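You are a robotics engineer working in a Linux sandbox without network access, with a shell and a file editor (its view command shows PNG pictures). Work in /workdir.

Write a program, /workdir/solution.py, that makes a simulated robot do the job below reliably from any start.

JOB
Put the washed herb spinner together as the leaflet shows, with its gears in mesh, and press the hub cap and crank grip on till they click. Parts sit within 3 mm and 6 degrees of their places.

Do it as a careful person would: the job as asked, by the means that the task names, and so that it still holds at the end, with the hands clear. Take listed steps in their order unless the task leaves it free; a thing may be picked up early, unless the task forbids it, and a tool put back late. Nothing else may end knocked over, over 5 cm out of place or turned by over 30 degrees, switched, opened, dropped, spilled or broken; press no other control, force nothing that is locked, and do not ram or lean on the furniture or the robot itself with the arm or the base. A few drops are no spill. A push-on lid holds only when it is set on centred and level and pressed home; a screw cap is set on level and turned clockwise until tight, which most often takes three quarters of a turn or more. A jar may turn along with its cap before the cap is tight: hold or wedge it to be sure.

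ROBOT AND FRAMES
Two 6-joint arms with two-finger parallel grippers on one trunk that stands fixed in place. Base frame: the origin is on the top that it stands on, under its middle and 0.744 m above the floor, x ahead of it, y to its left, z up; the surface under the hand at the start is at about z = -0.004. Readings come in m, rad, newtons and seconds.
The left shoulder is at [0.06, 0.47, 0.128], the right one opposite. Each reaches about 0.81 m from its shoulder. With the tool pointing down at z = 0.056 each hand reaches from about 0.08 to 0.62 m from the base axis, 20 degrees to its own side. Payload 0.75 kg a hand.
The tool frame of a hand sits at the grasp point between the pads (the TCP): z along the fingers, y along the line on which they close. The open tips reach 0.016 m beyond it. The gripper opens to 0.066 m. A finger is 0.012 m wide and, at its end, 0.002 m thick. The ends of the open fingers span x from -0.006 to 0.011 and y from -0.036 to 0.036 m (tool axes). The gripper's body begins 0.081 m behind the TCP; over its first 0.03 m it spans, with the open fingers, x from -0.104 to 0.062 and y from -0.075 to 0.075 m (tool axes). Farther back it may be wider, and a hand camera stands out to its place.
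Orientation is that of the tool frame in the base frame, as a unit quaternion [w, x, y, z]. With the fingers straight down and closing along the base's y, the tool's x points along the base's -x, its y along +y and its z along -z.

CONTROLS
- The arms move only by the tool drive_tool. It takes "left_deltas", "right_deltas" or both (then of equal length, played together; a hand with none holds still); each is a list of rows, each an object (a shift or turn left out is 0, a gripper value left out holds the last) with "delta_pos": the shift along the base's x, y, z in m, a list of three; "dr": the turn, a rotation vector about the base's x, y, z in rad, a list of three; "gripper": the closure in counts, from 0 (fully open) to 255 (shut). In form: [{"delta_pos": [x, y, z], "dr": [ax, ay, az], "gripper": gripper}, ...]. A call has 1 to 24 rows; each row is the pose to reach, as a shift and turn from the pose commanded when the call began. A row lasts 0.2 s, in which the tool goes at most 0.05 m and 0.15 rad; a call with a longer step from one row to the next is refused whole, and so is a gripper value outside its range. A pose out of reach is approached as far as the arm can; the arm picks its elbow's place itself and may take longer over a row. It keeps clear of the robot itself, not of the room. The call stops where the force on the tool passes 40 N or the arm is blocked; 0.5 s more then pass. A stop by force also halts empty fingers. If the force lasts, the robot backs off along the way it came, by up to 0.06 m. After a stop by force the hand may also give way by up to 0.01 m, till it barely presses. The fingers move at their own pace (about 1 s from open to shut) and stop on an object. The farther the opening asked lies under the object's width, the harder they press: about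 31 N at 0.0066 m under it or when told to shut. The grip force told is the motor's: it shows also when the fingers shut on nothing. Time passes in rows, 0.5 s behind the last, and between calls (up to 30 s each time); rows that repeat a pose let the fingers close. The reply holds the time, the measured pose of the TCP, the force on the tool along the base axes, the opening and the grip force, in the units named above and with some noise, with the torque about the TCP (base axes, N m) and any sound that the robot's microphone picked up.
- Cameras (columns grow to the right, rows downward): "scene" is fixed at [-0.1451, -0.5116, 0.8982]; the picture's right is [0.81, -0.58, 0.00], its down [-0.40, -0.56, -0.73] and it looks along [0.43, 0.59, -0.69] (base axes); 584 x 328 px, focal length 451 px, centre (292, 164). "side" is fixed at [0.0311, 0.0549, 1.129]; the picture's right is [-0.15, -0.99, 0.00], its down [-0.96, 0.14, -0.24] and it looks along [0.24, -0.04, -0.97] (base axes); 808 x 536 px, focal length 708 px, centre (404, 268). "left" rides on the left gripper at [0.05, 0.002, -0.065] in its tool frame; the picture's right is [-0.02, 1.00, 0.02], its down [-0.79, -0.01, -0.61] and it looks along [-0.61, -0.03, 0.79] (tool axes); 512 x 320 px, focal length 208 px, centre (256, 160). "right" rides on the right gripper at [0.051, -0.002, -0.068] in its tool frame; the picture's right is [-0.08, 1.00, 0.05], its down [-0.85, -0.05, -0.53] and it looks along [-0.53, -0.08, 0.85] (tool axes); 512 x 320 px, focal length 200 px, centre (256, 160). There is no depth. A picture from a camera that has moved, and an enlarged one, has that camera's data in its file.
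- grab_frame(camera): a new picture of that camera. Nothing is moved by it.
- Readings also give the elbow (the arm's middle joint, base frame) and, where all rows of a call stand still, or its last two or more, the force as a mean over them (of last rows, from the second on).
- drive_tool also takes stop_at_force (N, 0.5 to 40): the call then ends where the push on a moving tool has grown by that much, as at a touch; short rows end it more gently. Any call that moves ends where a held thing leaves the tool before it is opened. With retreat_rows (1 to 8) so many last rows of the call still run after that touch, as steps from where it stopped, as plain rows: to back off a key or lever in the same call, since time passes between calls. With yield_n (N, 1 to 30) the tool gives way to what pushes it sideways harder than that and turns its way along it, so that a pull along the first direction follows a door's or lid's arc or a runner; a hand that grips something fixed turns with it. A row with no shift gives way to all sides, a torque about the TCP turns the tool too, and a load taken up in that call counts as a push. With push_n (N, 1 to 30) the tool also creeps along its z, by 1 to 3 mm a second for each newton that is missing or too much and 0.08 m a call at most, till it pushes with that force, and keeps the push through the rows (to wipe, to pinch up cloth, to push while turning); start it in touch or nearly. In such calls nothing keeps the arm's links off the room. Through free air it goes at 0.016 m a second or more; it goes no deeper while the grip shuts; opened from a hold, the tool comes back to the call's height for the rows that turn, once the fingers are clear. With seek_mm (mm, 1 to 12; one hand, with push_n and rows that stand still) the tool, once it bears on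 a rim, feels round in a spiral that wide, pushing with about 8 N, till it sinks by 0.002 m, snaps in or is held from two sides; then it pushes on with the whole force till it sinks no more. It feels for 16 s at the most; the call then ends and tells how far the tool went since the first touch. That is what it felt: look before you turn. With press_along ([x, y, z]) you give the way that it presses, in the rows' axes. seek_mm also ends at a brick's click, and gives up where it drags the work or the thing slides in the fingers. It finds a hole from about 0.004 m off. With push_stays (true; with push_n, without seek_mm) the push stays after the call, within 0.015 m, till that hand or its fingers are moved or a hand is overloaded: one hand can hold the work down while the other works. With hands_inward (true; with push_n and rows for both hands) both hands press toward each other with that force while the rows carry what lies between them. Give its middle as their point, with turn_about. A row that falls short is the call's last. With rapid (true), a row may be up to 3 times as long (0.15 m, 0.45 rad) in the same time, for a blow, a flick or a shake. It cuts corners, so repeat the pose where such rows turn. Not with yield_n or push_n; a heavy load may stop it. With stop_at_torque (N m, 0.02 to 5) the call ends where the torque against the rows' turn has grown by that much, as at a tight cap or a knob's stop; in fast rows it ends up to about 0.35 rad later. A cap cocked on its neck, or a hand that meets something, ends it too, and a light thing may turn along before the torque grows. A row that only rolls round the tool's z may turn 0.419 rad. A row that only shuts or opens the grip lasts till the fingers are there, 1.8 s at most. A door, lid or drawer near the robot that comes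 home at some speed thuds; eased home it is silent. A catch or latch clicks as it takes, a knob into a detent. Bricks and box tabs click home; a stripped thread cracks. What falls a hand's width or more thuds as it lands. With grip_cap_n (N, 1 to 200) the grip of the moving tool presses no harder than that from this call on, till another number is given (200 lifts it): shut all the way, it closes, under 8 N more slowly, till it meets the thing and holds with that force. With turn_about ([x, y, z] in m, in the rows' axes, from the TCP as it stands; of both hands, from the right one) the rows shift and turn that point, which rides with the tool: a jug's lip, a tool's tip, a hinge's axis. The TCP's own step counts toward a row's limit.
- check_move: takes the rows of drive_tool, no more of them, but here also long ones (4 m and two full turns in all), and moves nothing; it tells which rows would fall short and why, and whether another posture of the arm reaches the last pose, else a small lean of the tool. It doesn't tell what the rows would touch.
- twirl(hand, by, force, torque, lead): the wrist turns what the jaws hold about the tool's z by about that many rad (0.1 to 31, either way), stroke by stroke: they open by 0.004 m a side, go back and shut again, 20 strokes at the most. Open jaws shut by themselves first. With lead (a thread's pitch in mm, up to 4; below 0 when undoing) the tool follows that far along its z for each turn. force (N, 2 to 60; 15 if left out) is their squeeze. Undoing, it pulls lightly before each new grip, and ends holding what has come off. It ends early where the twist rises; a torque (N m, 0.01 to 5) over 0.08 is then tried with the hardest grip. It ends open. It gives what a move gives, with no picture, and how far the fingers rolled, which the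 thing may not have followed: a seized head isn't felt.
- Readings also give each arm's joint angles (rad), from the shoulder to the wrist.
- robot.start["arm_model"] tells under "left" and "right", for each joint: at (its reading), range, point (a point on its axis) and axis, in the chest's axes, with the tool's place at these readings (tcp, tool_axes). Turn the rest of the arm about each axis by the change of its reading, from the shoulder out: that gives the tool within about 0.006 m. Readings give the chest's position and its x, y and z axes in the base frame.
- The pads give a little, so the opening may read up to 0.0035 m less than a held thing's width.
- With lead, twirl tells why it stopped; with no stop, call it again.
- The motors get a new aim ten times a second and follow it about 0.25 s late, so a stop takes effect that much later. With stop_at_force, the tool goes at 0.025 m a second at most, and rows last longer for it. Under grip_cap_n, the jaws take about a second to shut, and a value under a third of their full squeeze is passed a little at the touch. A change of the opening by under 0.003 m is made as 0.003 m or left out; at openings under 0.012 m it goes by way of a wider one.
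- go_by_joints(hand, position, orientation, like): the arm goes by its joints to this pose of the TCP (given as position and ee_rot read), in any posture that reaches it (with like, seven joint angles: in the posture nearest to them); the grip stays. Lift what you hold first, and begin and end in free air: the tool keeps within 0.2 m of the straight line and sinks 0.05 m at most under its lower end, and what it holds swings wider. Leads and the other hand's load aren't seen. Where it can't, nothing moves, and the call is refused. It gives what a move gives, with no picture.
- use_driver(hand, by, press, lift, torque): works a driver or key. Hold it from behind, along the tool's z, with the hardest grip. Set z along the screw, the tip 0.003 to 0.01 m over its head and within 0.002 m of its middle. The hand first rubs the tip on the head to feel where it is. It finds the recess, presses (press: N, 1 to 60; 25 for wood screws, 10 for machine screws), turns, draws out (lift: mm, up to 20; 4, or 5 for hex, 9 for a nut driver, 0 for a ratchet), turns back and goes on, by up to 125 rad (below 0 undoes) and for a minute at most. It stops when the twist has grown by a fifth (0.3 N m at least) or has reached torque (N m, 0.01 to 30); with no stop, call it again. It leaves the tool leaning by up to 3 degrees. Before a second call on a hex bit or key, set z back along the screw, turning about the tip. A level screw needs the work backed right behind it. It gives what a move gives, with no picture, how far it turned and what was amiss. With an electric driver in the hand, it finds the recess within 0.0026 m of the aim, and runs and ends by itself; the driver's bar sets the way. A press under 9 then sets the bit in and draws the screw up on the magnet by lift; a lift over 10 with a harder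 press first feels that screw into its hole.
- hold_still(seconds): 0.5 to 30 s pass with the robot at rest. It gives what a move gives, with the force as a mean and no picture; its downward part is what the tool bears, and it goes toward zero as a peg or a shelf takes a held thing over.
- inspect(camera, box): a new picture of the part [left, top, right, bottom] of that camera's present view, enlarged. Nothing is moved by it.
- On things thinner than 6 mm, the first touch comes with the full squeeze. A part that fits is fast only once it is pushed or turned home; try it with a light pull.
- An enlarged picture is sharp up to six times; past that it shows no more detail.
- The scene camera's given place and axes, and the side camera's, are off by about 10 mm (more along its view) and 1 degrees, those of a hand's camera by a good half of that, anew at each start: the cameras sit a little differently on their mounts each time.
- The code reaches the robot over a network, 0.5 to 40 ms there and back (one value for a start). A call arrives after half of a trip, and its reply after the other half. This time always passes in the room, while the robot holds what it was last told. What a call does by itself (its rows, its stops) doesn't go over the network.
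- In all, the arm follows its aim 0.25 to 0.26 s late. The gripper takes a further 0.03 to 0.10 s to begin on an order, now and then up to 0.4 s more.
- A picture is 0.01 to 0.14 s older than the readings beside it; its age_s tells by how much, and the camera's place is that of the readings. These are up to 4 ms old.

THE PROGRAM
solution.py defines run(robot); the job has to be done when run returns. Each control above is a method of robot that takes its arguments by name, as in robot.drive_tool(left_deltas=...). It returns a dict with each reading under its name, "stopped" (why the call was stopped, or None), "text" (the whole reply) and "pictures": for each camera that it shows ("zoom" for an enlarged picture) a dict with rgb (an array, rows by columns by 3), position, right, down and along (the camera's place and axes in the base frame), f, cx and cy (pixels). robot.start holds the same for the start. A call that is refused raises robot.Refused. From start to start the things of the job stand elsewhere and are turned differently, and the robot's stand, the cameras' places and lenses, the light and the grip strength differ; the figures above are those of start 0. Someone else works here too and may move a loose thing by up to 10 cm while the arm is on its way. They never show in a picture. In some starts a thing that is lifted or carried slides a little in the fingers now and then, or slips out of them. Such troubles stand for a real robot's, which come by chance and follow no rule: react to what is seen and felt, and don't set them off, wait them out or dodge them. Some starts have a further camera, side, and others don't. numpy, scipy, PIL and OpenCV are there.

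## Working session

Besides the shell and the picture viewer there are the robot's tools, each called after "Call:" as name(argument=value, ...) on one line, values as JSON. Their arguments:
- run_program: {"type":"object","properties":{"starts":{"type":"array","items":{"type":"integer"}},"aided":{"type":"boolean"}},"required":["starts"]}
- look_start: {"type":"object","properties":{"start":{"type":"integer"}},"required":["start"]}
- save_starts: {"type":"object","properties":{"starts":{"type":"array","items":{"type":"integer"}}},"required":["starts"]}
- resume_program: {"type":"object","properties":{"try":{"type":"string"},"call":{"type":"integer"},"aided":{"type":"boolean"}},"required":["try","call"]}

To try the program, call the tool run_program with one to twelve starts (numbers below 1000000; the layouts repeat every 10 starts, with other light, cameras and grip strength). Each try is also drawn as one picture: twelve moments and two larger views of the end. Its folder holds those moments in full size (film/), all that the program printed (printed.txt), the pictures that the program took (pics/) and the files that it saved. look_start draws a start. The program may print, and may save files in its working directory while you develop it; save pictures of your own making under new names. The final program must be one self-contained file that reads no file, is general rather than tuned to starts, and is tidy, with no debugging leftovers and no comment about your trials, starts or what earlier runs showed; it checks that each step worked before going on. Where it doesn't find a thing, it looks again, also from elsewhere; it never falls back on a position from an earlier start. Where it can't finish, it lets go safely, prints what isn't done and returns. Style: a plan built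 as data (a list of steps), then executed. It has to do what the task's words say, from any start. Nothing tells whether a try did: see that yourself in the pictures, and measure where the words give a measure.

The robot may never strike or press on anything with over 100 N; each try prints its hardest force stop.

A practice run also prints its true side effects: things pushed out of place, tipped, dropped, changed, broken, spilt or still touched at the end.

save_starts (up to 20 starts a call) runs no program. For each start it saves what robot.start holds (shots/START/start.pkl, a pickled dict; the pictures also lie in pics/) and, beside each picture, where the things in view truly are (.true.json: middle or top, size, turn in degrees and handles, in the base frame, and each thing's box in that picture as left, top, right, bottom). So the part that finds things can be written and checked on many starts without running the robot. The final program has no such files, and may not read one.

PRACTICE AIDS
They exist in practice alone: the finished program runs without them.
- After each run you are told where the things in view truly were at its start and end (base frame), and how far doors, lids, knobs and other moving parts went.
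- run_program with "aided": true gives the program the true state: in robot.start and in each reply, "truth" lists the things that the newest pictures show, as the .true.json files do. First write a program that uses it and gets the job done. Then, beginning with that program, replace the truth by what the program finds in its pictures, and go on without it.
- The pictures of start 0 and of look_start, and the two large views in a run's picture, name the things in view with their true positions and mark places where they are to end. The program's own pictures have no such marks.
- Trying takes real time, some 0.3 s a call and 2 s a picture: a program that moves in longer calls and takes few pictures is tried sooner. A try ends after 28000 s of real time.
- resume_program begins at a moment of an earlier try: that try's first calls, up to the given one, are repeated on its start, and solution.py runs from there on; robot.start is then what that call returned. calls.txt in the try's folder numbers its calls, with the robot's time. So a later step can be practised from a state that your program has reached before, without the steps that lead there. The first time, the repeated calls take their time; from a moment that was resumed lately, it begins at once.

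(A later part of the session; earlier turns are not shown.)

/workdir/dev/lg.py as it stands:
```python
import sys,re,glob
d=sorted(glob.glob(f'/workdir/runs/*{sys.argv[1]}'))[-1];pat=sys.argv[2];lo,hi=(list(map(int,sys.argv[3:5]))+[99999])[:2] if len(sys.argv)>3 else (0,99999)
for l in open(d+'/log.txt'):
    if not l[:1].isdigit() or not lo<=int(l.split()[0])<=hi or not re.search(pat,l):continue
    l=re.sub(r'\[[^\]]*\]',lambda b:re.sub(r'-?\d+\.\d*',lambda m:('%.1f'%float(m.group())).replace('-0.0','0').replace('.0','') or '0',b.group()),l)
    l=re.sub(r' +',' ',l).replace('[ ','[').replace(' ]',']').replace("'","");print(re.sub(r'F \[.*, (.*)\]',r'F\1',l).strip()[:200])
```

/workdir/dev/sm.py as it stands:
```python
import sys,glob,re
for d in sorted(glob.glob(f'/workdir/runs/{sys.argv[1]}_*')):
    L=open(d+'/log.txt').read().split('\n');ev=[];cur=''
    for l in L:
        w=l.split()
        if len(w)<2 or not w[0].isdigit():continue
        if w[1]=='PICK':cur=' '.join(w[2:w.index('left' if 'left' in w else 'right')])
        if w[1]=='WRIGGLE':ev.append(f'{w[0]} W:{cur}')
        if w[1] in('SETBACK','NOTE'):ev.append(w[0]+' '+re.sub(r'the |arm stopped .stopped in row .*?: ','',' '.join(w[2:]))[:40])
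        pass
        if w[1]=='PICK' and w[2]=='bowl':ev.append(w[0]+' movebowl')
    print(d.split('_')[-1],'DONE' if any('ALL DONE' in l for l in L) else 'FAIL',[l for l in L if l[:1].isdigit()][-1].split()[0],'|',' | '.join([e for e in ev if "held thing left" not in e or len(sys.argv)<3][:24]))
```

Call:
run_program(starts=[104,105,106,107,108,109,110,111,112,113,114,115])

```text
start 104: the program ran to its end; ended at 658 s after 894 calls; force stops 0; side effects: none; picture: runs/035_start104/film.png
truly, at the start (base frame, m): spinner bowl middle [0.408, 0.157, 0.033], turned -84.0 degrees; spinner basket middle [0.246, 0.369, 0.023], turned -121.0 degrees; drive plate middle [0.455, 0.406, 0.02], turned -80.0 degrees; spinner lid middle [0.468, -0.068, 0.007], turned -103.0 degrees; pinion gear middle [0.237, 0.5, 0.003], turned -98.0 degrees; idler gear middle [0.262, 0.233, 0.003], turned -93.0 degrees; idler gear middle [0.225, 0.157, 0.003], turned -84.0 degrees; idler gear middle [0.327, -0.175, 0.003], turned -127.0 degrees; crank wheel middle [0.282, -0.045, 0.015], turned -83.0 degrees; hub cap middle [0.256, 0.041, 0.001], turned 112.0 degrees; crank grip middle [0.358, -0.103, 0.007], turned 102.0 degrees; sediment cartridge middle [0.485, -0.409, 0.04], turned -105.0 degrees; filter housing middle [0.343, -0.33, 0.051], turned 102.0 degrees; filter base middle [0.405, -0.563, 0.016], turned -113.0 degrees; resin cartridge middle [0.284, -0.381, 0.04], turned -107.0 degrees; seal ring middle [0.237, -0.504, 0.009], turned -108.0 degrees
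truly, at the end (base frame, m): spinner bowl middle [0.41, 0.153, 0.033], turned -84.0 degrees; spinner basket middle [0.41, 0.153, 0.032], turned -131.0 degrees; drive plate middle [0.41, 0.152, 0.081], turned -111.0 degrees; spinner lid middle [0.41, 0.152, 0.077], turned -83.0 degrees; pinion gear middle [0.41, 0.152, 0.084], turned -109.0 degrees; idler gear middle [0.387, 0.162, 0.084], turned -38.0 degrees; idler gear middle [0.413, 0.126, 0.084], turned -65.0 degrees; idler gear middle [0.43, 0.167, 0.084], turned 81.0 degrees; crank wheel middle [0.41, 0.152, 0.096], turned -144.0 degrees; hub cap middle [0.41, 0.152, 0.105], turned 127.0 degrees; crank grip middle [0.382, 0.132, 0.114], turned 117.0 degrees; resin cartridge middle [0.284, -0.381, 0.04], turned -107.0 degrees; purple lolly stick middle [0.278, 0.612, 0.042], turned -91.0 degrees; carbon cartridge middle [0.217, -0.375, 0.04], turned -78.0 degrees; orange lolly stick middle [0.353, 0.611, 0.042], turned -91.0 degrees; filter housing middle [0.343, -0.33, 0.051], turned 102.0 degrees

start 105: the program ran to its end; ended at 666 s after 983 calls; force stops 0; side effects: none; picture: runs/035_start105/film.png
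truly, at the start (base frame, m): spinner bowl middle [0.389, 0.118, 0.032], turned -100.0 degrees; spinner basket middle [0.529, 0.311, 0.022], turned -99.0 degrees; drive plate middle [0.358, 0.325, 0.019], turned -75.0 degrees; spinner lid middle [0.477, -0.039, 0.005], turned -74.0 degrees; pinion gear middle [0.49, 0.4, 0.001], turned -95.0 degrees; idler gear middle [0.322, -0.096, 0.001], turned -98.0 degrees; idler gear middle [0.24, 0.145, 0.001], turned -96.0 degrees; idler gear middle [0.226, 0.078, 0.001], turned -133.0 degrees; crank wheel middle [0.25, -0.042, 0.013], turned -92.0 degrees; hub cap middle [0.234, 0.248, -0.002], turned 80.0 degrees; crank grip middle [0.158, -0.138, 0.005], turned 112.0 degrees; orange lolly stick middle [0.443, 0.585, 0.04], turned -97.0 degrees; purple lolly stick middle [0.368, 0.594, 0.04], turned -97.0 degrees; filter housing middle [0.375, -0.254, 0.053], turned 45.0 degrees; green lolly stick middle [0.517, 0.577, 0.04], turned -97.0 degrees; blue lolly stick middle [0.452, 0.665, 0.04], turned -97.0 degrees
truly, at the end (base frame, m): spinner bowl middle [0.386, 0.117, 0.032], turned -100.0 degrees; spinner basket middle [0.386, 0.117, 0.031], turned -132.0 degrees; drive plate middle [0.386, 0.118, 0.082], turned -90.0 degrees; spinner lid middle [0.386, 0.118, 0.077], turned -72.0 degrees; pinion gear middle [0.386, 0.118, 0.084], turned -150.0 degrees; idler gear middle [0.403, 0.137, 0.084], turned 63.0 degrees; idler gear middle [0.361, 0.123, 0.084], turned -33.0 degrees; idler gear middle [0.394, 0.093, 0.084], turned -129.0 degrees; crank wheel middle [0.385, 0.117, 0.097], turned -152.0 degrees; hub cap middle [0.386, 0.118, 0.106], turned 79.0 degrees; crank grip middle [0.354, 0.101, 0.115], turned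 158.0 degrees; carbon cartridge middle [0.272, -0.392, 0.038], turned -42.0 degrees; resin cartridge middle [0.352, -0.379, 0.038], turned -83.0 degrees; purple lolly stick middle [0.368, 0.594, 0.04], turned -97.0 degrees; seal ring middle [0.213, -0.482, 0.007], turned -107.0 degrees; filter housing middle [0.188, -0.309, 0.053], turned 40.0 degrees

start 106: the program ran to its end; ended at 689 s after 966 calls; force stops 0; side effects: none; picture: runs/035_start106/film.png
truly, at the start (base frame, m): spinner bowl middle [0.395, 0.217, 0.033], turned -121.0 degrees; spinner basket middle [0.486, 0.408, 0.024], turned -106.0 degrees; drive plate middle [0.283, 0.409, 0.02], turned -60.0 degrees; spinner lid middle [0.467, -0.039, 0.007], turned -98.0 degrees; pinion gear middle [0.32, -0.101, 0.003], turned -63.0 degrees; idler gear middle [0.384, -0.114, 0.003], turned -85.0 degrees; idler gear middle [0.269, 0.179, 0.003], turned -81.0 degrees; idler gear middle [0.206, 0.142, 0.003], turned -75.0 degrees; crank wheel middle [0.282, 0.014, 0.015], turned -74.0 degrees; hub cap middle [0.272, 0.27, 0.001], turned 118.0 degrees; crank grip middle [0.385, 0.543, 0.007], turned 80.0 degrees; filter base middle [0.403, -0.508, 0.018], turned -73.0 degrees; resin cartridge middle [0.343, -0.325, 0.04], turned -124.0 degrees; sediment cartridge middle [0.504, -0.342, 0.04], turned -136.0 degrees; filter housing middle [0.474, -0.271, 0.057], turned 91.0 degrees; seal ring middle [0.233, -0.424, 0.01], turned -90.0 degrees
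truly, at the end (base frame, m): spinner bowl middle [0.397, 0.22, 0.033], turned -121.0 degrees; spinner basket middle [0.397, 0.22, 0.032], turned -138.0 degrees; drive plate middle [0.398, 0.22, 0.082], turned -74.0 degrees; spinner lid middle [0.398, 0.22, 0.078], turned -85.0 degrees; pinion gear middle [0.398, 0.22, 0.085], turned 166.0 degrees; idler gear middle [0.419, 0.235, 0.085], turned 121.0 degrees; idler gear middle [0.4, 0.195, 0.085], turned -119.0 degrees; idler gear middle [0.375, 0.231, 0.085], turned -47.0 degrees; crank wheel middle [0.398, 0.221, 0.097], turned -132.0 degrees; hub cap middle [0.398, 0.22, 0.107], turned 162.0 degrees; crank grip middle [0.375, 0.195, 0.115], turned -52.0 degrees; seal ring middle [0.233, -0.424, 0.01], turned -90.0 degrees; seal ring middle [0.233, -0.521, 0.01], turned -90.0 degrees; purple lolly stick middle [0.28, 0.632, 0.042], turned -71.0 degrees; resin cartridge middle [0.343, -0.325, 0.04], turned -124.0 degrees; carbon cartridge middle [0.245, -0.316, 0.04], turned -88.0 degrees

start 107: the program ran to its end; ended at 595 s after 871 calls; force stops 0; side effects: none; picture: runs/035_start107/film.png
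truly, at the start (base frame, m): spinner bowl middle [0.382, 0.192, 0.036], turned -80.0 degrees; spinner basket middle [0.239, 0.383, 0.026], turned -87.0 degrees; drive plate middle [0.496, 0.407, 0.022], turned -88.0 degrees; spinner lid middle [0.472, 0.044, 0.008], turned -88.0 degrees; pinion gear middle [0.248, 0.141, 0.003], turned -71.0 degrees; idler gear middle [0.294, 0.513, 0.003], turned -101.0 degrees; idler gear middle [0.342, -0.112, 0.003], turned -91.0 degrees; idler gear middle [0.184, 0.207, 0.003], turned -105.0 degrees; crank wheel middle [0.312, 0.018, 0.016], turned -105.0 degrees; hub cap middle [0.182, -0.022, 0.001], turned 118.0 degrees; crank grip middle [0.204, 0.277, 0.008], turned 57.0 degrees; filter housing middle [0.277, -0.187, 0.055], turned 108.0 degrees; filter housing middle [0.479, -0.183, 0.055], turned 82.0 degrees; filter housing middle [0.416, -0.257, 0.055], turned 113.0 degrees; carbon cartridge middle [0.265, -0.314, 0.04], turned -87.0 degrees; sediment cartridge middle [0.448, -0.334, 0.04], turned -108.0 degrees
truly, at the end (base frame, m): spinner bowl middle [0.382, 0.191, 0.036], turned -80.0 degrees; spinner basket middle [0.382, 0.19, 0.035], turned -84.0 degrees; drive plate middle [0.383, 0.19, 0.089], turned -118.0 degrees; spinner lid middle [0.383, 0.19, 0.084], turned -70.0 degrees; pinion gear middle [0.383, 0.19, 0.091], turned -114.0 degrees; idler gear middle [0.392, 0.164, 0.091], turned -155.0 degrees; idler gear middle [0.4, 0.212, 0.091], turned 111.0 degrees; idler gear middle [0.356, 0.195, 0.091], turned -81.0 degrees; crank wheel middle [0.384, 0.19, 0.105], turned -134.0 degrees; hub cap middle [0.383, 0.19, 0.115], turned 76.0 degrees; crank grip middle [0.358, 0.163, 0.124], turned 56.0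 degrees; resin cartridge middle [0.334, -0.353, 0.04], turned -115.0 degrees; seal ring middle [0.23, -0.489, 0.009], turned -83.0 degrees; seal rest middle [0.23, -0.489, 0.0], turned -83.0 degrees; seal ring middle [0.22, -0.398, 0.009], turned -83.0 degrees; carbon cartridge middle [0.265, -0.314, 0.04], turned -87.0 degrees

start 108: the program ran to its end; ended at 609 s after 884 calls; force stops 0; side effects: none; picture: runs/035_start108/film.png
truly, at the start (base frame, m): spinner bowl middle [0.396, 0.136, 0.038], turned -78.0 degrees; spinner basket middle [0.299, 0.34, 0.028], turned -100.0 degrees; drive plate middle [0.486, 0.364, 0.024], turned -76.0 degrees; spinner lid middle [0.449, -0.062, 0.01], turned -78.0 degrees; pinion gear middle [0.254, 0.116, 0.005], turned -113.0 degrees; idler gear middle [0.196, 0.15, 0.005], turned -93.0 degrees; idler gear middle [0.266, 0.163, 0.005], turned -96.0 degrees; idler gear middle [0.373, 0.448, 0.005], turned -74.0 degrees; crank wheel middle [0.266, -0.055, 0.018], turned -93.0 degrees; hub cap middle [0.282, -0.143, 0.003], turned 83.0 degrees; crank grip middle [0.309, -0.205, 0.01], turned 56.0 degrees; filter housing middle [0.356, -0.247, 0.058], turned 40.0 degrees; filter housing middle [0.26, -0.287, 0.058], turned 116.0 degrees; green lolly stick middle [0.425, 0.606, 0.044], turned -89.0 degrees; orange lolly stick middle [0.35, 0.604, 0.044], turned -89.0 degrees; filter housing middle [0.451, -0.306, 0.058], turned 102.0 degrees
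truly, at the end (base frame, m): spinner bowl middle [0.395, 0.136, 0.038], turned -78.0 degrees; spinner basket middle [0.396, 0.136, 0.037], turned -113.0 degrees; drive plate middle [0.396, 0.136, 0.09], turned -106.0 degrees; spinner lid middle [0.396, 0.136, 0.085], turned -60.0 degrees; pinion gear middle [0.396, 0.136, 0.093], turned -164.0 degrees; idler gear middle [0.41, 0.112, 0.093], turned -72.0 degrees; idler gear middle [0.369, 0.135, 0.093], turned -116.0 degrees; idler gear middle [0.409, 0.159, 0.093], turned -119.0 degrees; crank wheel middle [0.396, 0.135, 0.106], turned -139.0 degrees; hub cap middle [0.396, 0.136, 0.116], turned 111.0 degrees; crank grip middle [0.368, 0.111, 0.125], turned -107.0 degrees; carbon cartridge middle [0.265, -0.386, 0.042], turned -111.0 degrees; purple lolly stick middle [0.275, 0.602, 0.044], turned -89.0 degrees; orange lolly stick middle [0.35, 0.604, 0.044], turned -89.0 degrees; resin cartridge middle [0.359, -0.371, 0.042], turned -108.0 degrees; seal ring middle [0.201, -0.5, 0.013], turned -104.0 degrees

start 109: the program ran to its end; ended at 619 s after 861 calls; force stops 0; side effects: none; picture: runs/035_start109/film.png
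truly, at the start (base frame, m): spinner bowl middle [0.38, 0.207, 0.034], turned -101.0 degrees; spinner basket middle [0.279, 0.39, 0.025], turned -108.0 degrees; drive plate middle [0.471, 0.399, 0.021], turned -90.0 degrees; spinner lid middle [0.458, 0.006, 0.008], turned -87.0 degrees; pinion gear middle [0.253, 0.084, 0.004], turned -62.0 degrees; idler gear middle [0.409, -0.142, 0.004], turned -124.0 degrees; idler gear middle [0.226, 0.155, 0.004], turned -93.0 degrees; idler gear middle [0.306, 0.505, 0.004], turned -68.0 degrees; crank wheel middle [0.305, -0.021, 0.016], turned -60.0 degrees; hub cap middle [0.162, 0.23, 0.002], turned 72.0 degrees; crank grip middle [0.332, -0.162, 0.009], turned 95.0 degrees; filter housing middle [0.249, -0.27, 0.061], turned 99.0 degrees; filter housing middle [0.397, -0.255, 0.061], turned 96.0 degrees; filter housing middle [0.501, -0.243, 0.061], turned 52.0 degrees; herb spinner leaflet middle [0.679, 0.214, 0.132], turned -91.0 degrees; resin cartridge middle [0.321, -0.318, 0.041], turned -72.0 degrees
truly, at the end (base frame, m): spinner bowl middle [0.379, 0.207, 0.034], turned -101.0 degrees; spinner basket middle [0.38, 0.207, 0.033], turned -95.0 degrees; drive plate middle [0.38, 0.208, 0.083], turned -119.0 degrees; spinner lid middle [0.38, 0.208, 0.078], turned -101.0 degrees; pinion gear middle [0.38, 0.208, 0.085], turned -58.0 degrees; idler gear middle [0.375, 0.183, 0.085], turned 79.0 degrees; idler gear middle [0.361, 0.225, 0.085], turned -88.0 degrees; idler gear middle [0.404, 0.216, 0.085], turned -90.0 degrees; crank wheel middle [0.38, 0.208, 0.097], turned 14.0 degrees; hub cap middle [0.38, 0.208, 0.106], turned 85.0 degrees; crank grip middle [0.413, 0.217, 0.115], turned -57.0 degrees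; carbon cartridge middle [0.296, -0.388, 0.041], turned -45.0 degrees; seal ring middle [0.199, -0.464, 0.01], turned -84.0 degrees; purple lolly stick middle [0.3, 0.651, 0.043], turned -104.0 degrees; resin cartridge middle [0.321, -0.318, 0.041], turned -72.0 degrees; orange lolly stick middle [0.372, 0.632, 0.043], turned -104.0 degrees

start 110: the program ran to its end; ended at 628 s after 959 calls; force stops 0; side effects: none; picture: runs/035_start110/film.png
truly, at the start (base frame, m): spinner bowl middle [0.38, 0.183, 0.036], turned -63.0 degrees; spinner basket middle [0.268, 0.36, 0.026], turned -121.0 degrees; drive plate middle [0.453, 0.37, 0.023], turned -97.0 degrees; spinner lid middle [0.459, -0.045, 0.009], turned -102.0 degrees; pinion gear middle [0.518, 0.448, 0.005], turned -72.0 degrees; idler gear middle [0.269, -0.138, 0.005], turned -94.0 degrees; idler gear middle [0.26, 0.169, 0.005], turned -111.0 degrees; idler gear middle [0.256, 0.121, 0.005], turned -63.0 degrees; crank wheel middle [0.322, -0.016, 0.017], turned -99.0 degrees; hub cap middle [0.225, 0.013, 0.003], turned 87.0 degrees; crank grip middle [0.173, 0.218, 0.009], turned 78.0 degrees; sediment cartridge middle [0.452, -0.395, 0.042], turned -106.0 degrees; resin cartridge middle [0.34, -0.371, 0.042], turned -116.0 degrees; filter base middle [0.369, -0.571, 0.019], turned -107.0 degrees; filter housing middle [0.486, -0.293, 0.056], turned 103.0 degrees; carbon cartridge middle [0.209, -0.366, 0.042], turned -140.0 degrees
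truly, at the end (base frame, m): spinner bowl middle [0.378, 0.182, 0.036], turned -61.0 degrees; spinner basket middle [0.379, 0.182, 0.035], turned -118.0 degrees; drive plate middle [0.379, 0.182, 0.086], turned -127.0 degrees; spinner lid middle [0.379, 0.182, 0.081], turned -86.0 degrees; pinion gear middle [0.379, 0.182, 0.088], turned -129.0 degrees; idler gear middle [0.355, 0.193, 0.088], turned -53.0 degrees; idler gear middle [0.38, 0.156, 0.088], turned -150.0 degrees; idler gear middle [0.401, 0.196, 0.088], turned -148.0 degrees; crank wheel middle [0.379, 0.181, 0.1], turned -117.0 degrees; hub cap middle [0.379, 0.182, 0.11], turned 114.0 degrees; crank grip middle [0.363, 0.15, 0.119], turned 95.0 degrees; resin cartridge middle [0.34, -0.371, 0.042], turned -116.0 degrees; purple lolly stick middle [0.29, 0.614, 0.044], turned -92.0 degrees; orange lolly stick middle [0.365, 0.612, 0.044], turned -92.0 degrees; seal ring middle [0.222, -0.545, 0.012], turned -92.0 degrees; seal rest middle [0.222, -0.545, 0.003], turned -92.0 degrees

start 111: the program ran to its end; ended at 715 s after 1082 calls; force stops 0; side effects: none; picture: runs/035_start111/film.png
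truly, at the start (base frame, m): spinner bowl middle [0.424, 0.183, 0.036], turned -88.0 degrees; spinner basket middle [0.486, 0.329, 0.026], turned -93.0 degrees; drive plate middle [0.259, 0.361, 0.023], turned -89.0 degrees; spinner lid middle [0.442, -0.026, 0.009], turned -67.0 degrees; pinion gear middle [0.239, 0.217, 0.005], turned -39.0 degrees; idler gear middle [0.301, 0.171, 0.005], turned -76.0 degrees; idler gear middle [0.378, -0.138, 0.005], turned -70.0 degrees; idler gear middle [0.328, -0.107, 0.005], turned -89.0 degrees; crank wheel middle [0.292, 0.002, 0.017], turned -125.0 degrees; hub cap middle [0.2, 0.08, 0.003], turned 124.0 degrees; crank grip middle [0.421, 0.446, 0.009], turned 71.0 degrees; filter housing middle [0.347, -0.214, 0.059], turned 82.0 degrees; filter housing middle [0.22, -0.261, 0.059], turned 47.0 degrees; filter housing middle [0.476, -0.217, 0.059], turned 61.0 degrees; orange lolly stick middle [0.308, 0.632, 0.044], turned -87.0 degrees; purple lolly stick middle [0.233, 0.628, 0.044], turned -87.0 degrees
truly, at the end (base frame, m): spinner bowl middle [0.424, 0.184, 0.036], turned -89.0 degrees; spinner basket middle [0.425, 0.183, 0.035], turned -105.0 degrees; drive plate middle [0.426, 0.183, 0.086], turned -105.0 degrees; spinner lid middle [0.425, 0.183, 0.081], turned -26.0 degrees; pinion gear middle [0.426, 0.183, 0.089], turned 6.0 degrees; idler gear middle [0.449, 0.171, 0.089], turned -104.0 degrees; idler gear middle [0.403, 0.169, 0.089], turned 134.0 degrees; idler gear middle [0.423, 0.209, 0.089], turned -20.0 degrees; crank wheel middle [0.426, 0.183, 0.101], turned -133.0 degrees; hub cap middle [0.426, 0.183, 0.111], turned 170.0 degrees; crank grip middle [0.402, 0.157, 0.12], turned -68.0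 degrees; carbon cartridge middle [0.285, -0.332, 0.042], turned -43.0 degrees; orange lolly stick middle [0.308, 0.632, 0.044], turned -87.0 degrees; purple lolly stick middle [0.233, 0.628, 0.044], turned -87.0 degrees; resin cartridge middle [0.375, -0.335, 0.042], turned -136.0 degrees; green lolly stick middle [0.383, 0.636, 0.044], turned -87.0 degrees

start 112: the program ran to its end; ended at 698 s after 953 calls; force stops 1, the hardest at 50 N; side effects: none; picture: runs/035_start112/film.png
truly, at the start (base frame, m): spinner bowl middle [0.449, 0.158, 0.039], turned -63.0 degrees; spinner basket middle [0.477, 0.378, 0.029], turned -102.0 degrees; drive plate middle [0.315, 0.378, 0.026], turned -80.0 degrees; spinner lid middle [0.483, -0.02, 0.012], turned -83.0 degrees; pinion gear middle [0.245, 0.233, 0.008], turned -87.0 degrees; idler gear middle [0.308, 0.491, 0.008], turned -116.0 degrees; idler gear middle [0.318, 0.15, 0.008], turned -108.0 degrees; idler gear middle [0.304, 0.071, 0.008], turned -82.0 degrees; crank wheel middle [0.289, -0.04, 0.02], turned -61.0 degrees; hub cap middle [0.424, -0.161, 0.006], turned 73.0 degrees; crank grip middle [0.294, -0.113, 0.013], turned 60.0 degrees; filter housing middle [0.366, -0.208, 0.06], turned 66.0 degrees; filter housing middle [0.293, -0.251, 0.06], turned 112.0 degrees; filter housing middle [0.515, -0.241, 0.06], turned 31.0 degrees; resin cartridge middle [0.352, -0.331, 0.045], turned -121.0 degrees; carbon cartridge middle [0.294, -0.372, 0.045], turned -99.0 degrees
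truly, at the end (base frame, m): spinner bowl middle [0.449, 0.15, 0.039], turned -64.0 degrees; spinner basket middle [0.449, 0.15, 0.038], turned -98.0 degrees; drive plate middle [0.449, 0.149, 0.089], turned -103.0 degrees; spinner lid middle [0.45, 0.149, 0.084], turned -109.0 degrees; pinion gear middle [0.449, 0.15, 0.092], turned 18.0 degrees; idler gear middle [0.475, 0.154, 0.092], turned -18.0 degrees; idler gear middle [0.442, 0.124, 0.092], turned 5.0 degrees; idler gear middle [0.433, 0.169, 0.092], turned -66.0 degrees; crank wheel middle [0.449, 0.149, 0.104], turned 103.0 degrees; hub cap middle [0.449, 0.149, 0.113], turned -3.0 degrees; crank grip middle [0.441, 0.183, 0.122], turned 103.0 degrees; carbon cartridge middle [0.294, -0.372, 0.045], turned -99.0 degrees; purple lolly stick middle [0.254, 0.627, 0.047], turned -82.0 degrees; seal ring middle [0.227, -0.542, 0.015], turned -71.0 degrees; orange lolly stick middle [0.328, 0.637, 0.047], turned -82.0 degrees; resin cartridge middle [0.352, -0.331, 0.045], turned -121.0 degrees

start 113: the program ran to its end; ended at 559 s after 807 calls; force stops 0; side effects: none; picture: runs/035_start113/film.png
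truly, at the start (base frame, m): spinner bowl middle [0.367, 0.237, 0.038], turned -86.0 degrees; spinner basket middle [0.438, 0.434, 0.029], turned -74.0 degrees; drive plate middle [0.286, 0.413, 0.026], turned -70.0 degrees; spinner lid middle [0.455, 0.041, 0.012], turned -91.0 degrees; pinion gear middle [0.365, -0.064, 0.008], turned -120.0 degrees; idler gear middle [0.206, 0.243, 0.008], turned -44.0 degrees; idler gear middle [0.261, 0.194, 0.008], turned -91.0 degrees; idler gear middle [0.348, 0.533, 0.008], turned -116.0 degrees; crank wheel middle [0.318, 0.027, 0.02], turned -77.0 degrees; hub cap middle [0.218, -0.023, 0.006], turned 99.0 degrees; crank grip middle [0.214, 0.147, 0.013], turned 138.0 degrees; seal ring middle [0.301, -0.459, 0.015], turned -90.0 degrees; carbon cartridge middle [0.345, -0.331, 0.045], turned -83.0 degrees; filter base middle [0.483, -0.537, 0.022], turned -107.0 degrees; seal ring middle [0.3, -0.558, 0.015], turned -90.0 degrees; seal rest middle [0.3, -0.558, 0.006], turned -90.0 degrees
truly, at the end (base frame, m): spinner bowl middle [0.421, 0.2, 0.038], turned -86.0 degrees; spinner basket middle [0.421, 0.2, 0.038], turned -100.0 degrees; drive plate middle [0.42, 0.2, 0.088], turned -84.0 degrees; spinner lid middle [0.42, 0.2, 0.083], turned 169.0 degrees; pinion gear middle [0.42, 0.2, 0.09], turned -140.0 degrees; idler gear middle [0.437, 0.22, 0.09], turned -16.0 degrees; idler gear middle [0.395, 0.205, 0.09], turned -65.0 degrees; idler gear middle [0.428, 0.176, 0.09], turned -158.0 degrees; crank wheel middle [0.42, 0.2, 0.103], turned -119.0 degrees; hub cap middle [0.42, 0.2, 0.112], turned 69.0 degrees; crank grip middle [0.403, 0.17, 0.121], turned 173.0 degrees; seal ring middle [0.301, -0.459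, 0.015], turned -90.0 degrees; purple lolly stick middle [0.27, 0.632, 0.047], turned -70.0 degrees; seal ring middle [0.3, -0.558, 0.015], turned -90.0 degrees; carbon cartridge middle [0.345, -0.331, 0.045], turned -83.0 degrees; seal rest middle [0.3, -0.558, 0.006], turned -90.0 degrees

start 114: the program ran to its end; ended at 627 s after 940 calls; force stops 0; side effects: none; picture: runs/035_start114/film.png
truly, at the start (base frame, m): spinner bowl middle [0.408, 0.157, 0.033], turned -84.0 degrees; spinner basket middle [0.246, 0.369, 0.023], turned -121.0 degrees; drive plate middle [0.455, 0.406, 0.02], turned -80.0 degrees; spinner lid middle [0.468, -0.068, 0.007], turned -103.0 degrees; pinion gear middle [0.237, 0.5, 0.003], turned -98.0 degrees; idler gear middle [0.262, 0.233, 0.003], turned -93.0 degrees; idler gear middle [0.225, 0.157, 0.003], turned -84.0 degrees; idler gear middle [0.327, -0.175, 0.003], turned -127.0 degrees; crank wheel middle [0.282, -0.045, 0.015], turned -83.0 degrees; hub cap middle [0.256, 0.041, 0.001], turned 112.0 degrees; crank grip middle [0.358, -0.103, 0.007], turned 102.0 degrees; sediment cartridge middle [0.485, -0.409, 0.04], turned -105.0 degrees; filter housing middle [0.343, -0.33, 0.051], turned 102.0 degrees; filter base middle [0.405, -0.563, 0.016], turned -113.0 degrees; resin cartridge middle [0.284, -0.381, 0.04], turned -107.0 degrees; seal ring middle [0.237, -0.504, 0.009], turned -108.0 degrees
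truly, at the end (base frame, m): spinner bowl middle [0.407, 0.155, 0.033], turned -84.0 degrees; spinner basket middle [0.408, 0.156, 0.032], turned -132.0 degrees; drive plate middle [0.407, 0.156, 0.081], turned -111.0 degrees; spinner lid middle [0.407, 0.156, 0.077], turned -84.0 degrees; pinion gear middle [0.407, 0.156, 0.084], turned -111.0 degrees; idler gear middle [0.41, 0.131, 0.084], turned -38.0 degrees; idler gear middle [0.428, 0.171, 0.084], turned -60.0 degrees; idler gear middle [0.384, 0.166, 0.084], turned 60.0 degrees; crank wheel middle [0.408, 0.156, 0.096], turned -126.0 degrees; hub cap middle [0.407, 0.156, 0.105], turned 136.0 degrees; crank grip middle [0.388, 0.128, 0.114], turned 118.0 degrees; resin cartridge middle [0.284, -0.381, 0.04], turned -107.0 degrees; purple lolly stick middle [0.278, 0.612, 0.042], turned -91.0 degrees; carbon cartridge middle [0.217, -0.375, 0.04], turned -78.0 degrees; filter housing middle [0.343, -0.33, 0.051], turned 102.0 degrees; orange lolly stick middle [0.353, 0.611, 0.042], turned -91.0 degrees

start 115: the program ran to its end; ended at 627 s after 945 calls; force stops 0; side effects: none; picture: runs/035_start115/film.png
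truly, at the start (base frame, m): spinner bowl middle [0.389, 0.118, 0.032], turned -100.0 degrees; spinner basket middle [0.529, 0.311, 0.022], turned -99.0 degrees; drive plate middle [0.358, 0.325, 0.019], turned -75.0 degrees; spinner lid middle [0.477, -0.039, 0.005], turned -74.0 degrees; pinion gear middle [0.49, 0.4, 0.001], turned -95.0 degrees; idler gear middle [0.322, -0.096, 0.001], turned -98.0 degrees; idler gear middle [0.24, 0.145, 0.001], turned -96.0 degrees; idler gear middle [0.226, 0.078, 0.001], turned -133.0 degrees; crank wheel middle [0.25, -0.042, 0.013], turned -92.0 degrees; hub cap middle [0.234, 0.248, -0.002], turned 80.0 degrees; crank grip middle [0.158, -0.138, 0.005], turned 112.0 degrees; filter housing middle [0.375, -0.254, 0.053], turned 45.0 degrees; filter housing middle [0.188, -0.309, 0.053], turned 40.0 degrees; filter housing middle [0.485, -0.303, 0.053], turned 122.0 degrees; purple lolly stick middle [0.368, 0.594, 0.04], turned -97.0 degrees; resin cartridge middle [0.352, -0.379, 0.038], turned -83.0 degrees
truly, at the end (base frame, m): spinner bowl middle [0.387, 0.118, 0.032], turned -100.0 degrees; spinner basket middle [0.387, 0.118, 0.031], turned -146.0 degrees; drive plate middle [0.387, 0.118, 0.082], turned -91.0 degrees; spinner lid middle [0.388, 0.118, 0.077], turned -72.0 degrees; pinion gear middle [0.388, 0.118, 0.084], turned -151.0 degrees; idler gear middle [0.396, 0.092, 0.084], turned 14.0 degrees; idler gear middle [0.405, 0.137, 0.084], turned -105.0 degrees; crank wheel middle [0.387, 0.118, 0.097], turned -170.0 degrees; hub cap middle [0.387, 0.118, 0.106], turned 79.0 degrees; crank grip middle [0.352, 0.112, 0.115], turned 162.0 degrees; carbon cartridge middle [0.272, -0.392, 0.038],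 turned -42.0 degrees; resin cartridge middle [0.352, -0.379, 0.038], turned -83.0 degrees; seal ring middle [0.213, -0.482, 0.007], turned -107.0 degrees; filter housing middle [0.188, -0.309, 0.053], turned 40.0 degrees; sediment cartridge middle [0.421, -0.381, 0.038], turned -59.0 degrees; orange lolly stick middle [0.443, 0.585, 0.04], turned -97.0 degrees
```

```bash
cd /workdir && python dev/sm.py 035
```

```text
start104 DONE 894 | 276 W:lid | 367 W:pinion | 734 W:hub cap
start105 DONE 983 | 546 W:idler 1
start106 DONE 966 | 915 W:crank grip
start107 DONE 871 | 117 W:basket | 604 W:idler 3 | 732 W:hub cap
start108 DONE 884 | 461 W:idler 1
start109 DONE 861 | 92 basket is not where it should be
start110 DONE 959 | 171 W:basket | 500 fingers missed idler 2
start111 DONE 1082 | 230 left held thing left tool; commanded pos | 301 W:drive plate | 887 W:crank wheel
start112 DONE 953 | 368 W:pinion | 496 W:idler 2 | 643 W:crank wheel | 777 W:hub cap
start113 DONE 807 | 21 views of bowl do not agree
start114 DONE 940 | 775 W:hub cap
start115 DONE 945 | 
```

```bash
cd /workdir; python dev/lg.py 035_start115 'CHECK' | cut -c1-100; python dev/lg.py 035_start112 'TEXT' | cut -c1-260; cat dev/tr.py; ls runs/035_start115
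```

```text
189 CHECK basket [0.5 0.3 0.2] tilt [0 -0.1]
251 CHECK drive plate [1 0.3 0.3] tilt [0 0]
335 CHECK lid [0 -0.8 0.3] tilt [0 0]
413 CHECK pinion [-0.9 0.4 -0.2] tilt [0.1 0.2]
483 CHECK idler 1 [0.1 -0.4 0.1] tilt [0 0]
585 CHECK idler 2 [0.6 0.1 0] tilt [0.2 0.3]
654 CHECK idler 3 [-0.3 -0.5 -0.1] tilt [0.1 0.1]
726 CHECK crank wheel [0.4 -0.1 -0.1] tilt [0 -0.3]
779 CHECK hub cap [-0.1 -0.3 0.3] tilt [-0.1 0.1]
908 CHECK crank grip [0.1 -0.4 0.1] tilt [0.1 0.3]
294 TEXT stopped in row 1 (left hand): the force on the tool passed its limit at 50 N (the readings are from after the stop); the commanded pose is now the measured one stops so far: 1, the hardest at
295 TEXT None stops so far: 1, the hardest at 50 N
296 TEXT None stops so far: 1, the hardest at 50 N
300 TEXT None stops so far: 1, the hardest at 50 N
301 TEXT None stops so far: 1, the hardest at 50 N
304 TEXT None stops so far: 1, the hardest at 50 N
307 TEXT None stops so far: 1, the hardest at 50 N
310 TEXT None stops so far: 1, the hardest at 50 N
313 TEXT None stops so far: 1, the hardest at 50 N
316 TEXT None stops so far: 1, the hardest at 50 N
319 TEXT None stops so far: 1, the hardest at 50 N
322 TEXT None stops so far: 1, the hardest at 50 N
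323 TEXT None stops so far: 1, the hardest at 50 N
328 TEXT None stops so far: 1, the hardest at 50 N
332 TEXT None stops so far: 1, the hardest at 50 N
336 TEXT None stops so far: 1, the hardest at 50 N
340 TEXT None stops so far: 1, the hardest at 50 N
344 TEXT None stops so far: 1, the hardest at 50 N
348 TEXT None stops so far: 1, the hardest at 50 N
352 TEXT None stops so far: 1, the hardest at 50 N
356 TEXT None stops so far: 1, the hardest at 50 N
360 TEXT None stops so far: 1, the hardest at 50 N
364 TEXT None stops so far: 1, the hardest at 50 N
369 TEXT None stops so far: 1, the hardest at 50 N
370 TEXT None stops so far: 1, the hardest at 50 N
373 TEXT None stops so far: 1, the hardest at 50 N
376 TEXT None stops so far: 1, the hardest at 50 N
379 TEXT None stops so far: 1, the hardest at 50 N
380 TEXT None stops so far: 1, the hardest at 50 N
381 TEXT None stops so far: 1, the hardest at 50 N
382 TEXT None stops so far: 1, the hardest at 50 N
386 TEXT None stops so far: 1, the hardest at 50 N
387 TEXT None stops so far: 1, the hardest at 50 N
390 TEXT None stops so far: 1, the hardest at 50 N
393 TEXT None stops so far: 1, the hardest at 50 N
396 TEXT None stops so far: 1, the hardest at 50 N
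399 TEXT None stops so far: 1, the hardest at 50 N
402 TEXT None stops so far: 1, the hardest at 50 N
405 TEXT None stops so far: 1, the hardest at 50 N
408 TEXT None stops so far: 1, the hardest at 50 N
409 TEXT None stops so far: 1, the hardest at 50 N
414 TEXT None stops so far: 1, the hardest at 50 N
418 TEXT None stops so far: 1, the hardest at 50 N
422 TEXT None stops so far: 1, the hardest at 50 N
426 TEXT None stops so far: 1, the hardest at 50 N
430 TEXT None stops so far: 1, the hardest at 50 N
434 TEXT None stops so far: 1, the hardest at 50 N
438 TEXT None stops so far: 1, the hardest at 50 N
441 TEXT None stops so far: 1, the hardest at 50 N
444 TEXT None stops so far: 1, the hardest at 50 N
445 TEXT None stops so far: 1, the hardest at 50 N
446 TEXT None stops so far: 1, the hardest at 50 N
447 TEXT None stops so far: 1, the hardest at 50 N
448 TEXT None stops so far: 1, the hardest at 50 N
452 TEXT None stops so far: 1, the hardest at 50 N
453 TEXT None stops so far: 1, the hardest at 50 N
456 TEXT None stops so far: 1, the hardest at 50 N
459 TEXT None stops so far: 1, the hardest at 50 N
462 TEXT None stops so far: 1, the hardest at 50 N
465 TEXT None stops so far: 1, the hardest at 50 N
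468 TEXT None stops so far: 1, the hardest at 50 N
471 TEXT None stops so far: 1, the hardest at 50 N
476 TEXT None stops so far: 1, the hardest at 50 N
480 TEXT None stops so far: 1, the hardest at 50 N
484 TEXT None stops so far: 1, the hardest at 50 N
488 TEXT None stops so far: 1, the hardest at 50 N
492 TEXT None stops so far: 1, the hardest at 50 N
497 TEXT None stops so far: 1, the hardest at 50 N
498 TEXT None stops so far: 1, the hardest at 50 N
501 TEXT None stops so far: 1, the hardest at 50 N
504 TEXT None stops so far: 1, the hardest at 50 N
507 TEXT None stops so far: 1, the hardest at 50 N
510 TEXT None stops so far: 1, the hardest at 50 N
511 TEXT None stops so far: 1, the hardest at 50 N
512 TEXT None stops so far: 1, the hardest at 50 N
513 TEXT None stops so far: 1, the hardest at 50 N
517 TEXT None stops so far: 1, the hardest at 50 N
518 TEXT None stops so far: 1, the hardest at 50 N
521 TEXT None stops so far: 1, the hardest at 50 N
524 TEXT None stops so far: 1, the hardest at 50 N
527 TEXT None stops so far: 1, the hardest at 50 N
530 TEXT None stops so far: 1, the hardest at 50 N
533 TEXT None stops so far: 1, the hardest at 50 N
536 TEXT None stops so far: 1, the hardest at 50 N
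537 TEXT None stops so far: 1, the hardest at 50 N
542 TEXT None stops so far: 1, the hardest at 50 N
546 TEXT None stops so far: 1, the hardest at 50 N
550 TEXT None stops so far: 1, the hardest at 50 N
554 TEXT None stops so far: 1, the hardest at 50 N
558 TEXT None stops so far: 1, the hardest at 50 N
562 TEXT None stops so far: 1, the hardest at 50 N
566 TEXT None stops so far: 1, the hardest at 50 N
570 TEXT None stops so far: 1, the hardest at 50 N
574 TEXT None stops so far: 1, the hardest at 50 N
578 TEXT None stops so far: 1, the hardest at 50 N
581 TEXT None stops so far: 1, the hardest at 50 N
582 TEXT None stops so far: 1, the hardest at 50 N
583 TEXT None stops so far: 1, the hardest at 50 N
584 TEXT None stops so far: 1, the hardest at 50 N
585 TEXT None stops so far: 1, the hardest at 50 N
589 TEXT None stops so far: 1, the hardest at 50 N
590 TEXT None stops so far: 1, the hardest at 50 N
593 TEXT None stops so far: 1, the hardest at 50 N
596 TEXT None stops so far: 1, the hardest at 50 N
599 TEXT None stops so far: 1, the hardest at 50 N
602 TEXT None stops so far: 1, the hardest at 50 N
605 TEXT None stops so far: 1, the hardest at 50 N
608 TEXT None stops so far: 1, the hardest at 50 N
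611 TEXT None stops so far: 1, the hardest at 50 N
614 TEXT None stops so far: 1, the hardest at 50 N
617 TEXT None stops so far: 1, the hardest at 50 N
618 TEXT None stops so far: 1, the hardest at 50 N
623 TEXT None stops so far: 1, the hardest at 50 N
628 TEXT None stops so far: 1, the hardest at 50 N
631 TEXT None stops so far: 1, the hardest at 50 N
634 TEXT None stops so far: 1, the hardest at 50 N
637 TEXT None stops so far: 1, the hardest at 50 N
640 TEXT None stops so far: 1, the hardest at 50 N
644 TEXT None stops so far: 1, the hardest at 50 N
648 TEXT None stops so far: 1, the hardest at 50 N
652 TEXT None stops so far: 1, the hardest at 50 N
653 TEXT None stops so far: 1, the hardest at 50 N
658 TEXT None stops so far: 1, the hardest at 50 N
662 TEXT None stops so far: 1, the hardest at 50 N
665 TEXT None stops so far: 1, the hardest at 50 N
668 TEXT None stops so far: 1, the hardest at 50 N
671 TEXT None stops so far: 1, the hardest at 50 N
674 TEXT None stops so far: 1, the hardest at 50 N
677 TEXT None stops so far: 1, the hardest at 50 N
680 TEXT None stops so far: 1, the hardest at 50 N
684 TEXT None stops so far: 1, the hardest at 50 N
688 TEXT None stops so far: 1, the hardest at 50 N
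689 TEXT None stops so far: 1, the hardest at 50 N
690 TEXT None stops so far: 1, the hardest at 50 N
691 TEXT None stops so far: 1, the hardest at 50 N
695 TEXT None stops so far: 1, the hardest at 50 N
696 TEXT None stops so far: 1, the hardest at 50 N
697 TEXT None stops so far: 1, the hardest at 50 N
700 TEXT None stops so far: 1, the hardest at 50 N
703 TEXT None stops so far: 1, the hardest at 50 N
706 TEXT None stops so far: 1, the hardest at 50 N
709 TEXT None stops so far: 1, the hardest at 50 N
712 TEXT None stops so far: 1, the hardest at 50 N
715 TEXT None stops so far: 1, the hardest at 50 N
718 TEXT None stops so far: 1, the hardest at 50 N
719 TEXT None stops so far: 1, the hardest at 50 N
722 TEXT None stops so far: 1, the hardest at 50 N
723 TEXT None stops so far: 1, the hardest at 50 N
724 TEXT None stops so far: 1, the hardest at 50 N
725 TEXT None stops so far: 1, the hardest at 50 N
726 TEXT None stops so far: 1, the hardest at 50 N
727 TEXT None stops so far: 1, the hardest at 50 N
728 TEXT None stops so far: 1, the hardest at 50 N
731 TEXT None stops so far: 1, the hardest at 50 N
732 TEXT None stops so far: 1, the hardest at 50 N
733 TEXT None stops so far: 1, the hardest at 50 N
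734 TEXT None stops so far: 1, the hardest at 50 N
737 TEXT None stops so far: 1, the hardest at 50 N
740 TEXT None stops so far: 1, the hardest at 50 N
743 TEXT None stops so far: 1, the hardest at 50 N
746 TEXT None stops so far: 1, the hardest at 50 N
749 TEXT None stops so far: 1, the hardest at 50 N
752 TEXT None stops so far: 1, the hardest at 50 N
753 TEXT None stops so far: 1, the hardest at 50 N
757 TEXT None stops so far: 1, the hardest at 50 N
761 TEXT None stops so far: 1, the hardest at 50 N
765 TEXT None stops so far: 1, the hardest at 50 N
769 TEXT None stops so far: 1, the hardest at 50 N
773 TEXT None stops so far: 1, the hardest at 50 N
778 TEXT None stops so far: 1, the hardest at 50 N
779 TEXT None stops so far: 1, the hardest at 50 N
783 TEXT None stops so far: 1, the hardest at 50 N
787 TEXT None stops so far: 1, the hardest at 50 N
791 TEXT None stops so far: 1, the hardest at 50 N
792 TEXT None stops so far: 1, the hardest at 50 N
793 TEXT None stops so far: 1, the hardest at 50 N
794 TEXT None stops so far: 1, the hardest at 50 N
798 TEXT None stops so far: 1, the hardest at 50 N
801 TEXT None stops so far: 1, the hardest at 50 N
802 TEXT None stops so far: 1, the hardest at 50 N
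805 TEXT None stops so far: 1, the hardest at 50 N
808 TEXT None stops so far: 1, the hardest at 50 N
811 TEXT None stops so far: 1, the hardest at 50 N
814 TEXT None stops so far: 1, the hardest at 50 N
815 TEXT None stops so far: 1, the hardest at 50 N
816 TEXT None stops so far: 1, the hardest at 50 N
817 TEXT None heard: snap | stops so far: 1, the hardest at 50 N
818 TEXT None stops so far: 1, the hardest at 50 N
819 TEXT None stops so far: 1, the hardest at 50 N
820 TEXT None stops so far: 1, the hardest at 50 N
821 TEXT None stops so far: 1, the hardest at 50 N
822 TEXT None stops so far: 1, the hardest at 50 N
823 TEXT None stops so far: 1, the hardest at 50 N
824 TEXT None stops so far: 1, the hardest at 50 N
827 TEXT None stops so far: 1, the hardest at 50 N
830 TEXT None stops so far: 1, the hardest at 50 N
833 TEXT None stops so far: 1, the hardest at 50 N
836 TEXT None stops so far: 1, the hardest at 50 N
839 TEXT None stops so far: 1, the hardest at 50 N
842 TEXT None stops so far: 1, the hardest at 50 N
845 TEXT None stops so far: 1, the hardest at 50 N
848 TEXT None stops so far: 1, the hardest at 50 N
851 TEXT None stops so far: 1, the hardest at 50 N
852 TEXT None stops so far: 1, the hardest at 50 N
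853 TEXT None stops so far: 1, the hardest at 50 N
854 TEXT None stops so far: 1, the hardest at 50 N
855 TEXT None stops so far: 1, the hardest at 50 N
856 TEXT None stops so far: 1, the hardest at 50 N
857 TEXT None stops so far: 1, the hardest at 50 N
858 TEXT None stops so far: 1, the hardest at 50 N
861 TEXT None stops so far: 1, the hardest at 50 N
862 TEXT None stops so far: 1, the hardest at 50 N
865 TEXT None stops so far: 1, the hardest at 50 N
868 TEXT None stops so far: 1, the hardest at 50 N
871 TEXT None stops so far: 1, the hardest at 50 N
874 TEXT None stops so far: 1, the hardest at 50 N
877 TEXT None stops so far: 1, the hardest at 50 N
880 TEXT None stops so far: 1, the hardest at 50 N
883 TEXT None stops so far: 1, the hardest at 50 N
886 TEXT None stops so far: 1, the hardest at 50 N
890 TEXT None stops so far: 1, the hardest at 50 N
894 TEXT None stops so far: 1, the hardest at 50 N
898 TEXT None stops so far: 1, the hardest at 50 N
902 TEXT None stops so far: 1, the hardest at 50 N
906 TEXT None stops so far: 1, the hardest at 50 N
910 TEXT None stops so far: 1, the hardest at 50 N
914 TEXT None stops so far: 1, the hardest at 50 N
915 TEXT None stops so far: 1, the hardest at 50 N
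916 TEXT None stops so far: 1, the hardest at 50 N
917 TEXT None stops so far: 1, the hardest at 50 N
921 TEXT None stops so far: 1, the hardest at 50 N
924 TEXT None stops so far: 1, the hardest at 50 N
925 TEXT None stops so far: 1, the hardest at 50 N
928 TEXT None stops so far: 1, the hardest at 50 N
929 TEXT None stops so far: 1, the hardest at 50 N
930 TEXT None stops so far: 1, the hardest at 50 N
931 TEXT None stops so far: 1, the hardest at 50 N
932 TEXT None stops so far: 1, the hardest at 50 N
933 TEXT None stops so far: 1, the hardest at 50 N
934 TEXT None heard: snap | stops so far: 1, the hardest at 50 N
935 TEXT None stops so far: 1, the hardest at 50 N
936 TEXT None stops so far: 1, the hardest at 50 N
937 TEXT None stops so far: 1, the hardest at 50 N
938 TEXT None stops so far: 1, the hardest at 50 N
939 TEXT None stops so far: 1, the hardest at 50 N
940 TEXT None stops so far: 1, the hardest at 50 N
941 TEXT None stops so far: 1, the hardest at 50 N
942 TEXT None stops so far: 1, the hardest at 50 N
943 TEXT None stops so far: 1, the hardest at 50 N
944 TEXT None stops so far: 1, the hardest at 50 N
945 TEXT None stops so far: 1, the hardest at 50 N
946 TEXT None stops so far: 1, the hardest at 50 N
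947 TEXT None stops so far: 1, the hardest at 50 N
948 TEXT None stops so far: 1, the hardest at 50 N
949 TEXT None stops so far: 1, the hardest at 50 N
950 TEXT None stops so far: 1, the hardest at 50 N
951 TEXT None stops so far: 1, the hardest at 50 N
952 TEXT None stops so far: 1, the hardest at 50 N
953 TEXT None stops so far: 1, the hardest at 50 N
# truth changes: python dev/tr.py RUN_startN [lo hi] [name]
exec(open('/workdir/dev/load.py').read())
R=Run(sys.argv[1]);lo,hi=(int(sys.argv[2]),int(sys.argv[3])) if len(sys.argv)>3 else (0,9999);names=sys.argv[4:]
last={}
for x in R.truth:
    for t in x['truth']:
        k=KN[TK[t['name']]]
        if names and k not in names: continue
        v=np.r_[t['centre'][:2],t['foot_top_z']]/MM
        old=last.setdefault(k,[])
        if not any(np.abs(v-o).max()<1.5 for o in old[-(6 if k=='idler' else 1):]):
            old.append(v)
            if lo<=x['n']<=hi: print(x['n'],k,v.round(0),t['yaw'],t.get('tilt'))
calls.txt
film
film.png
log.txt
pics
printed.txt
solution.py
views.pkl
```

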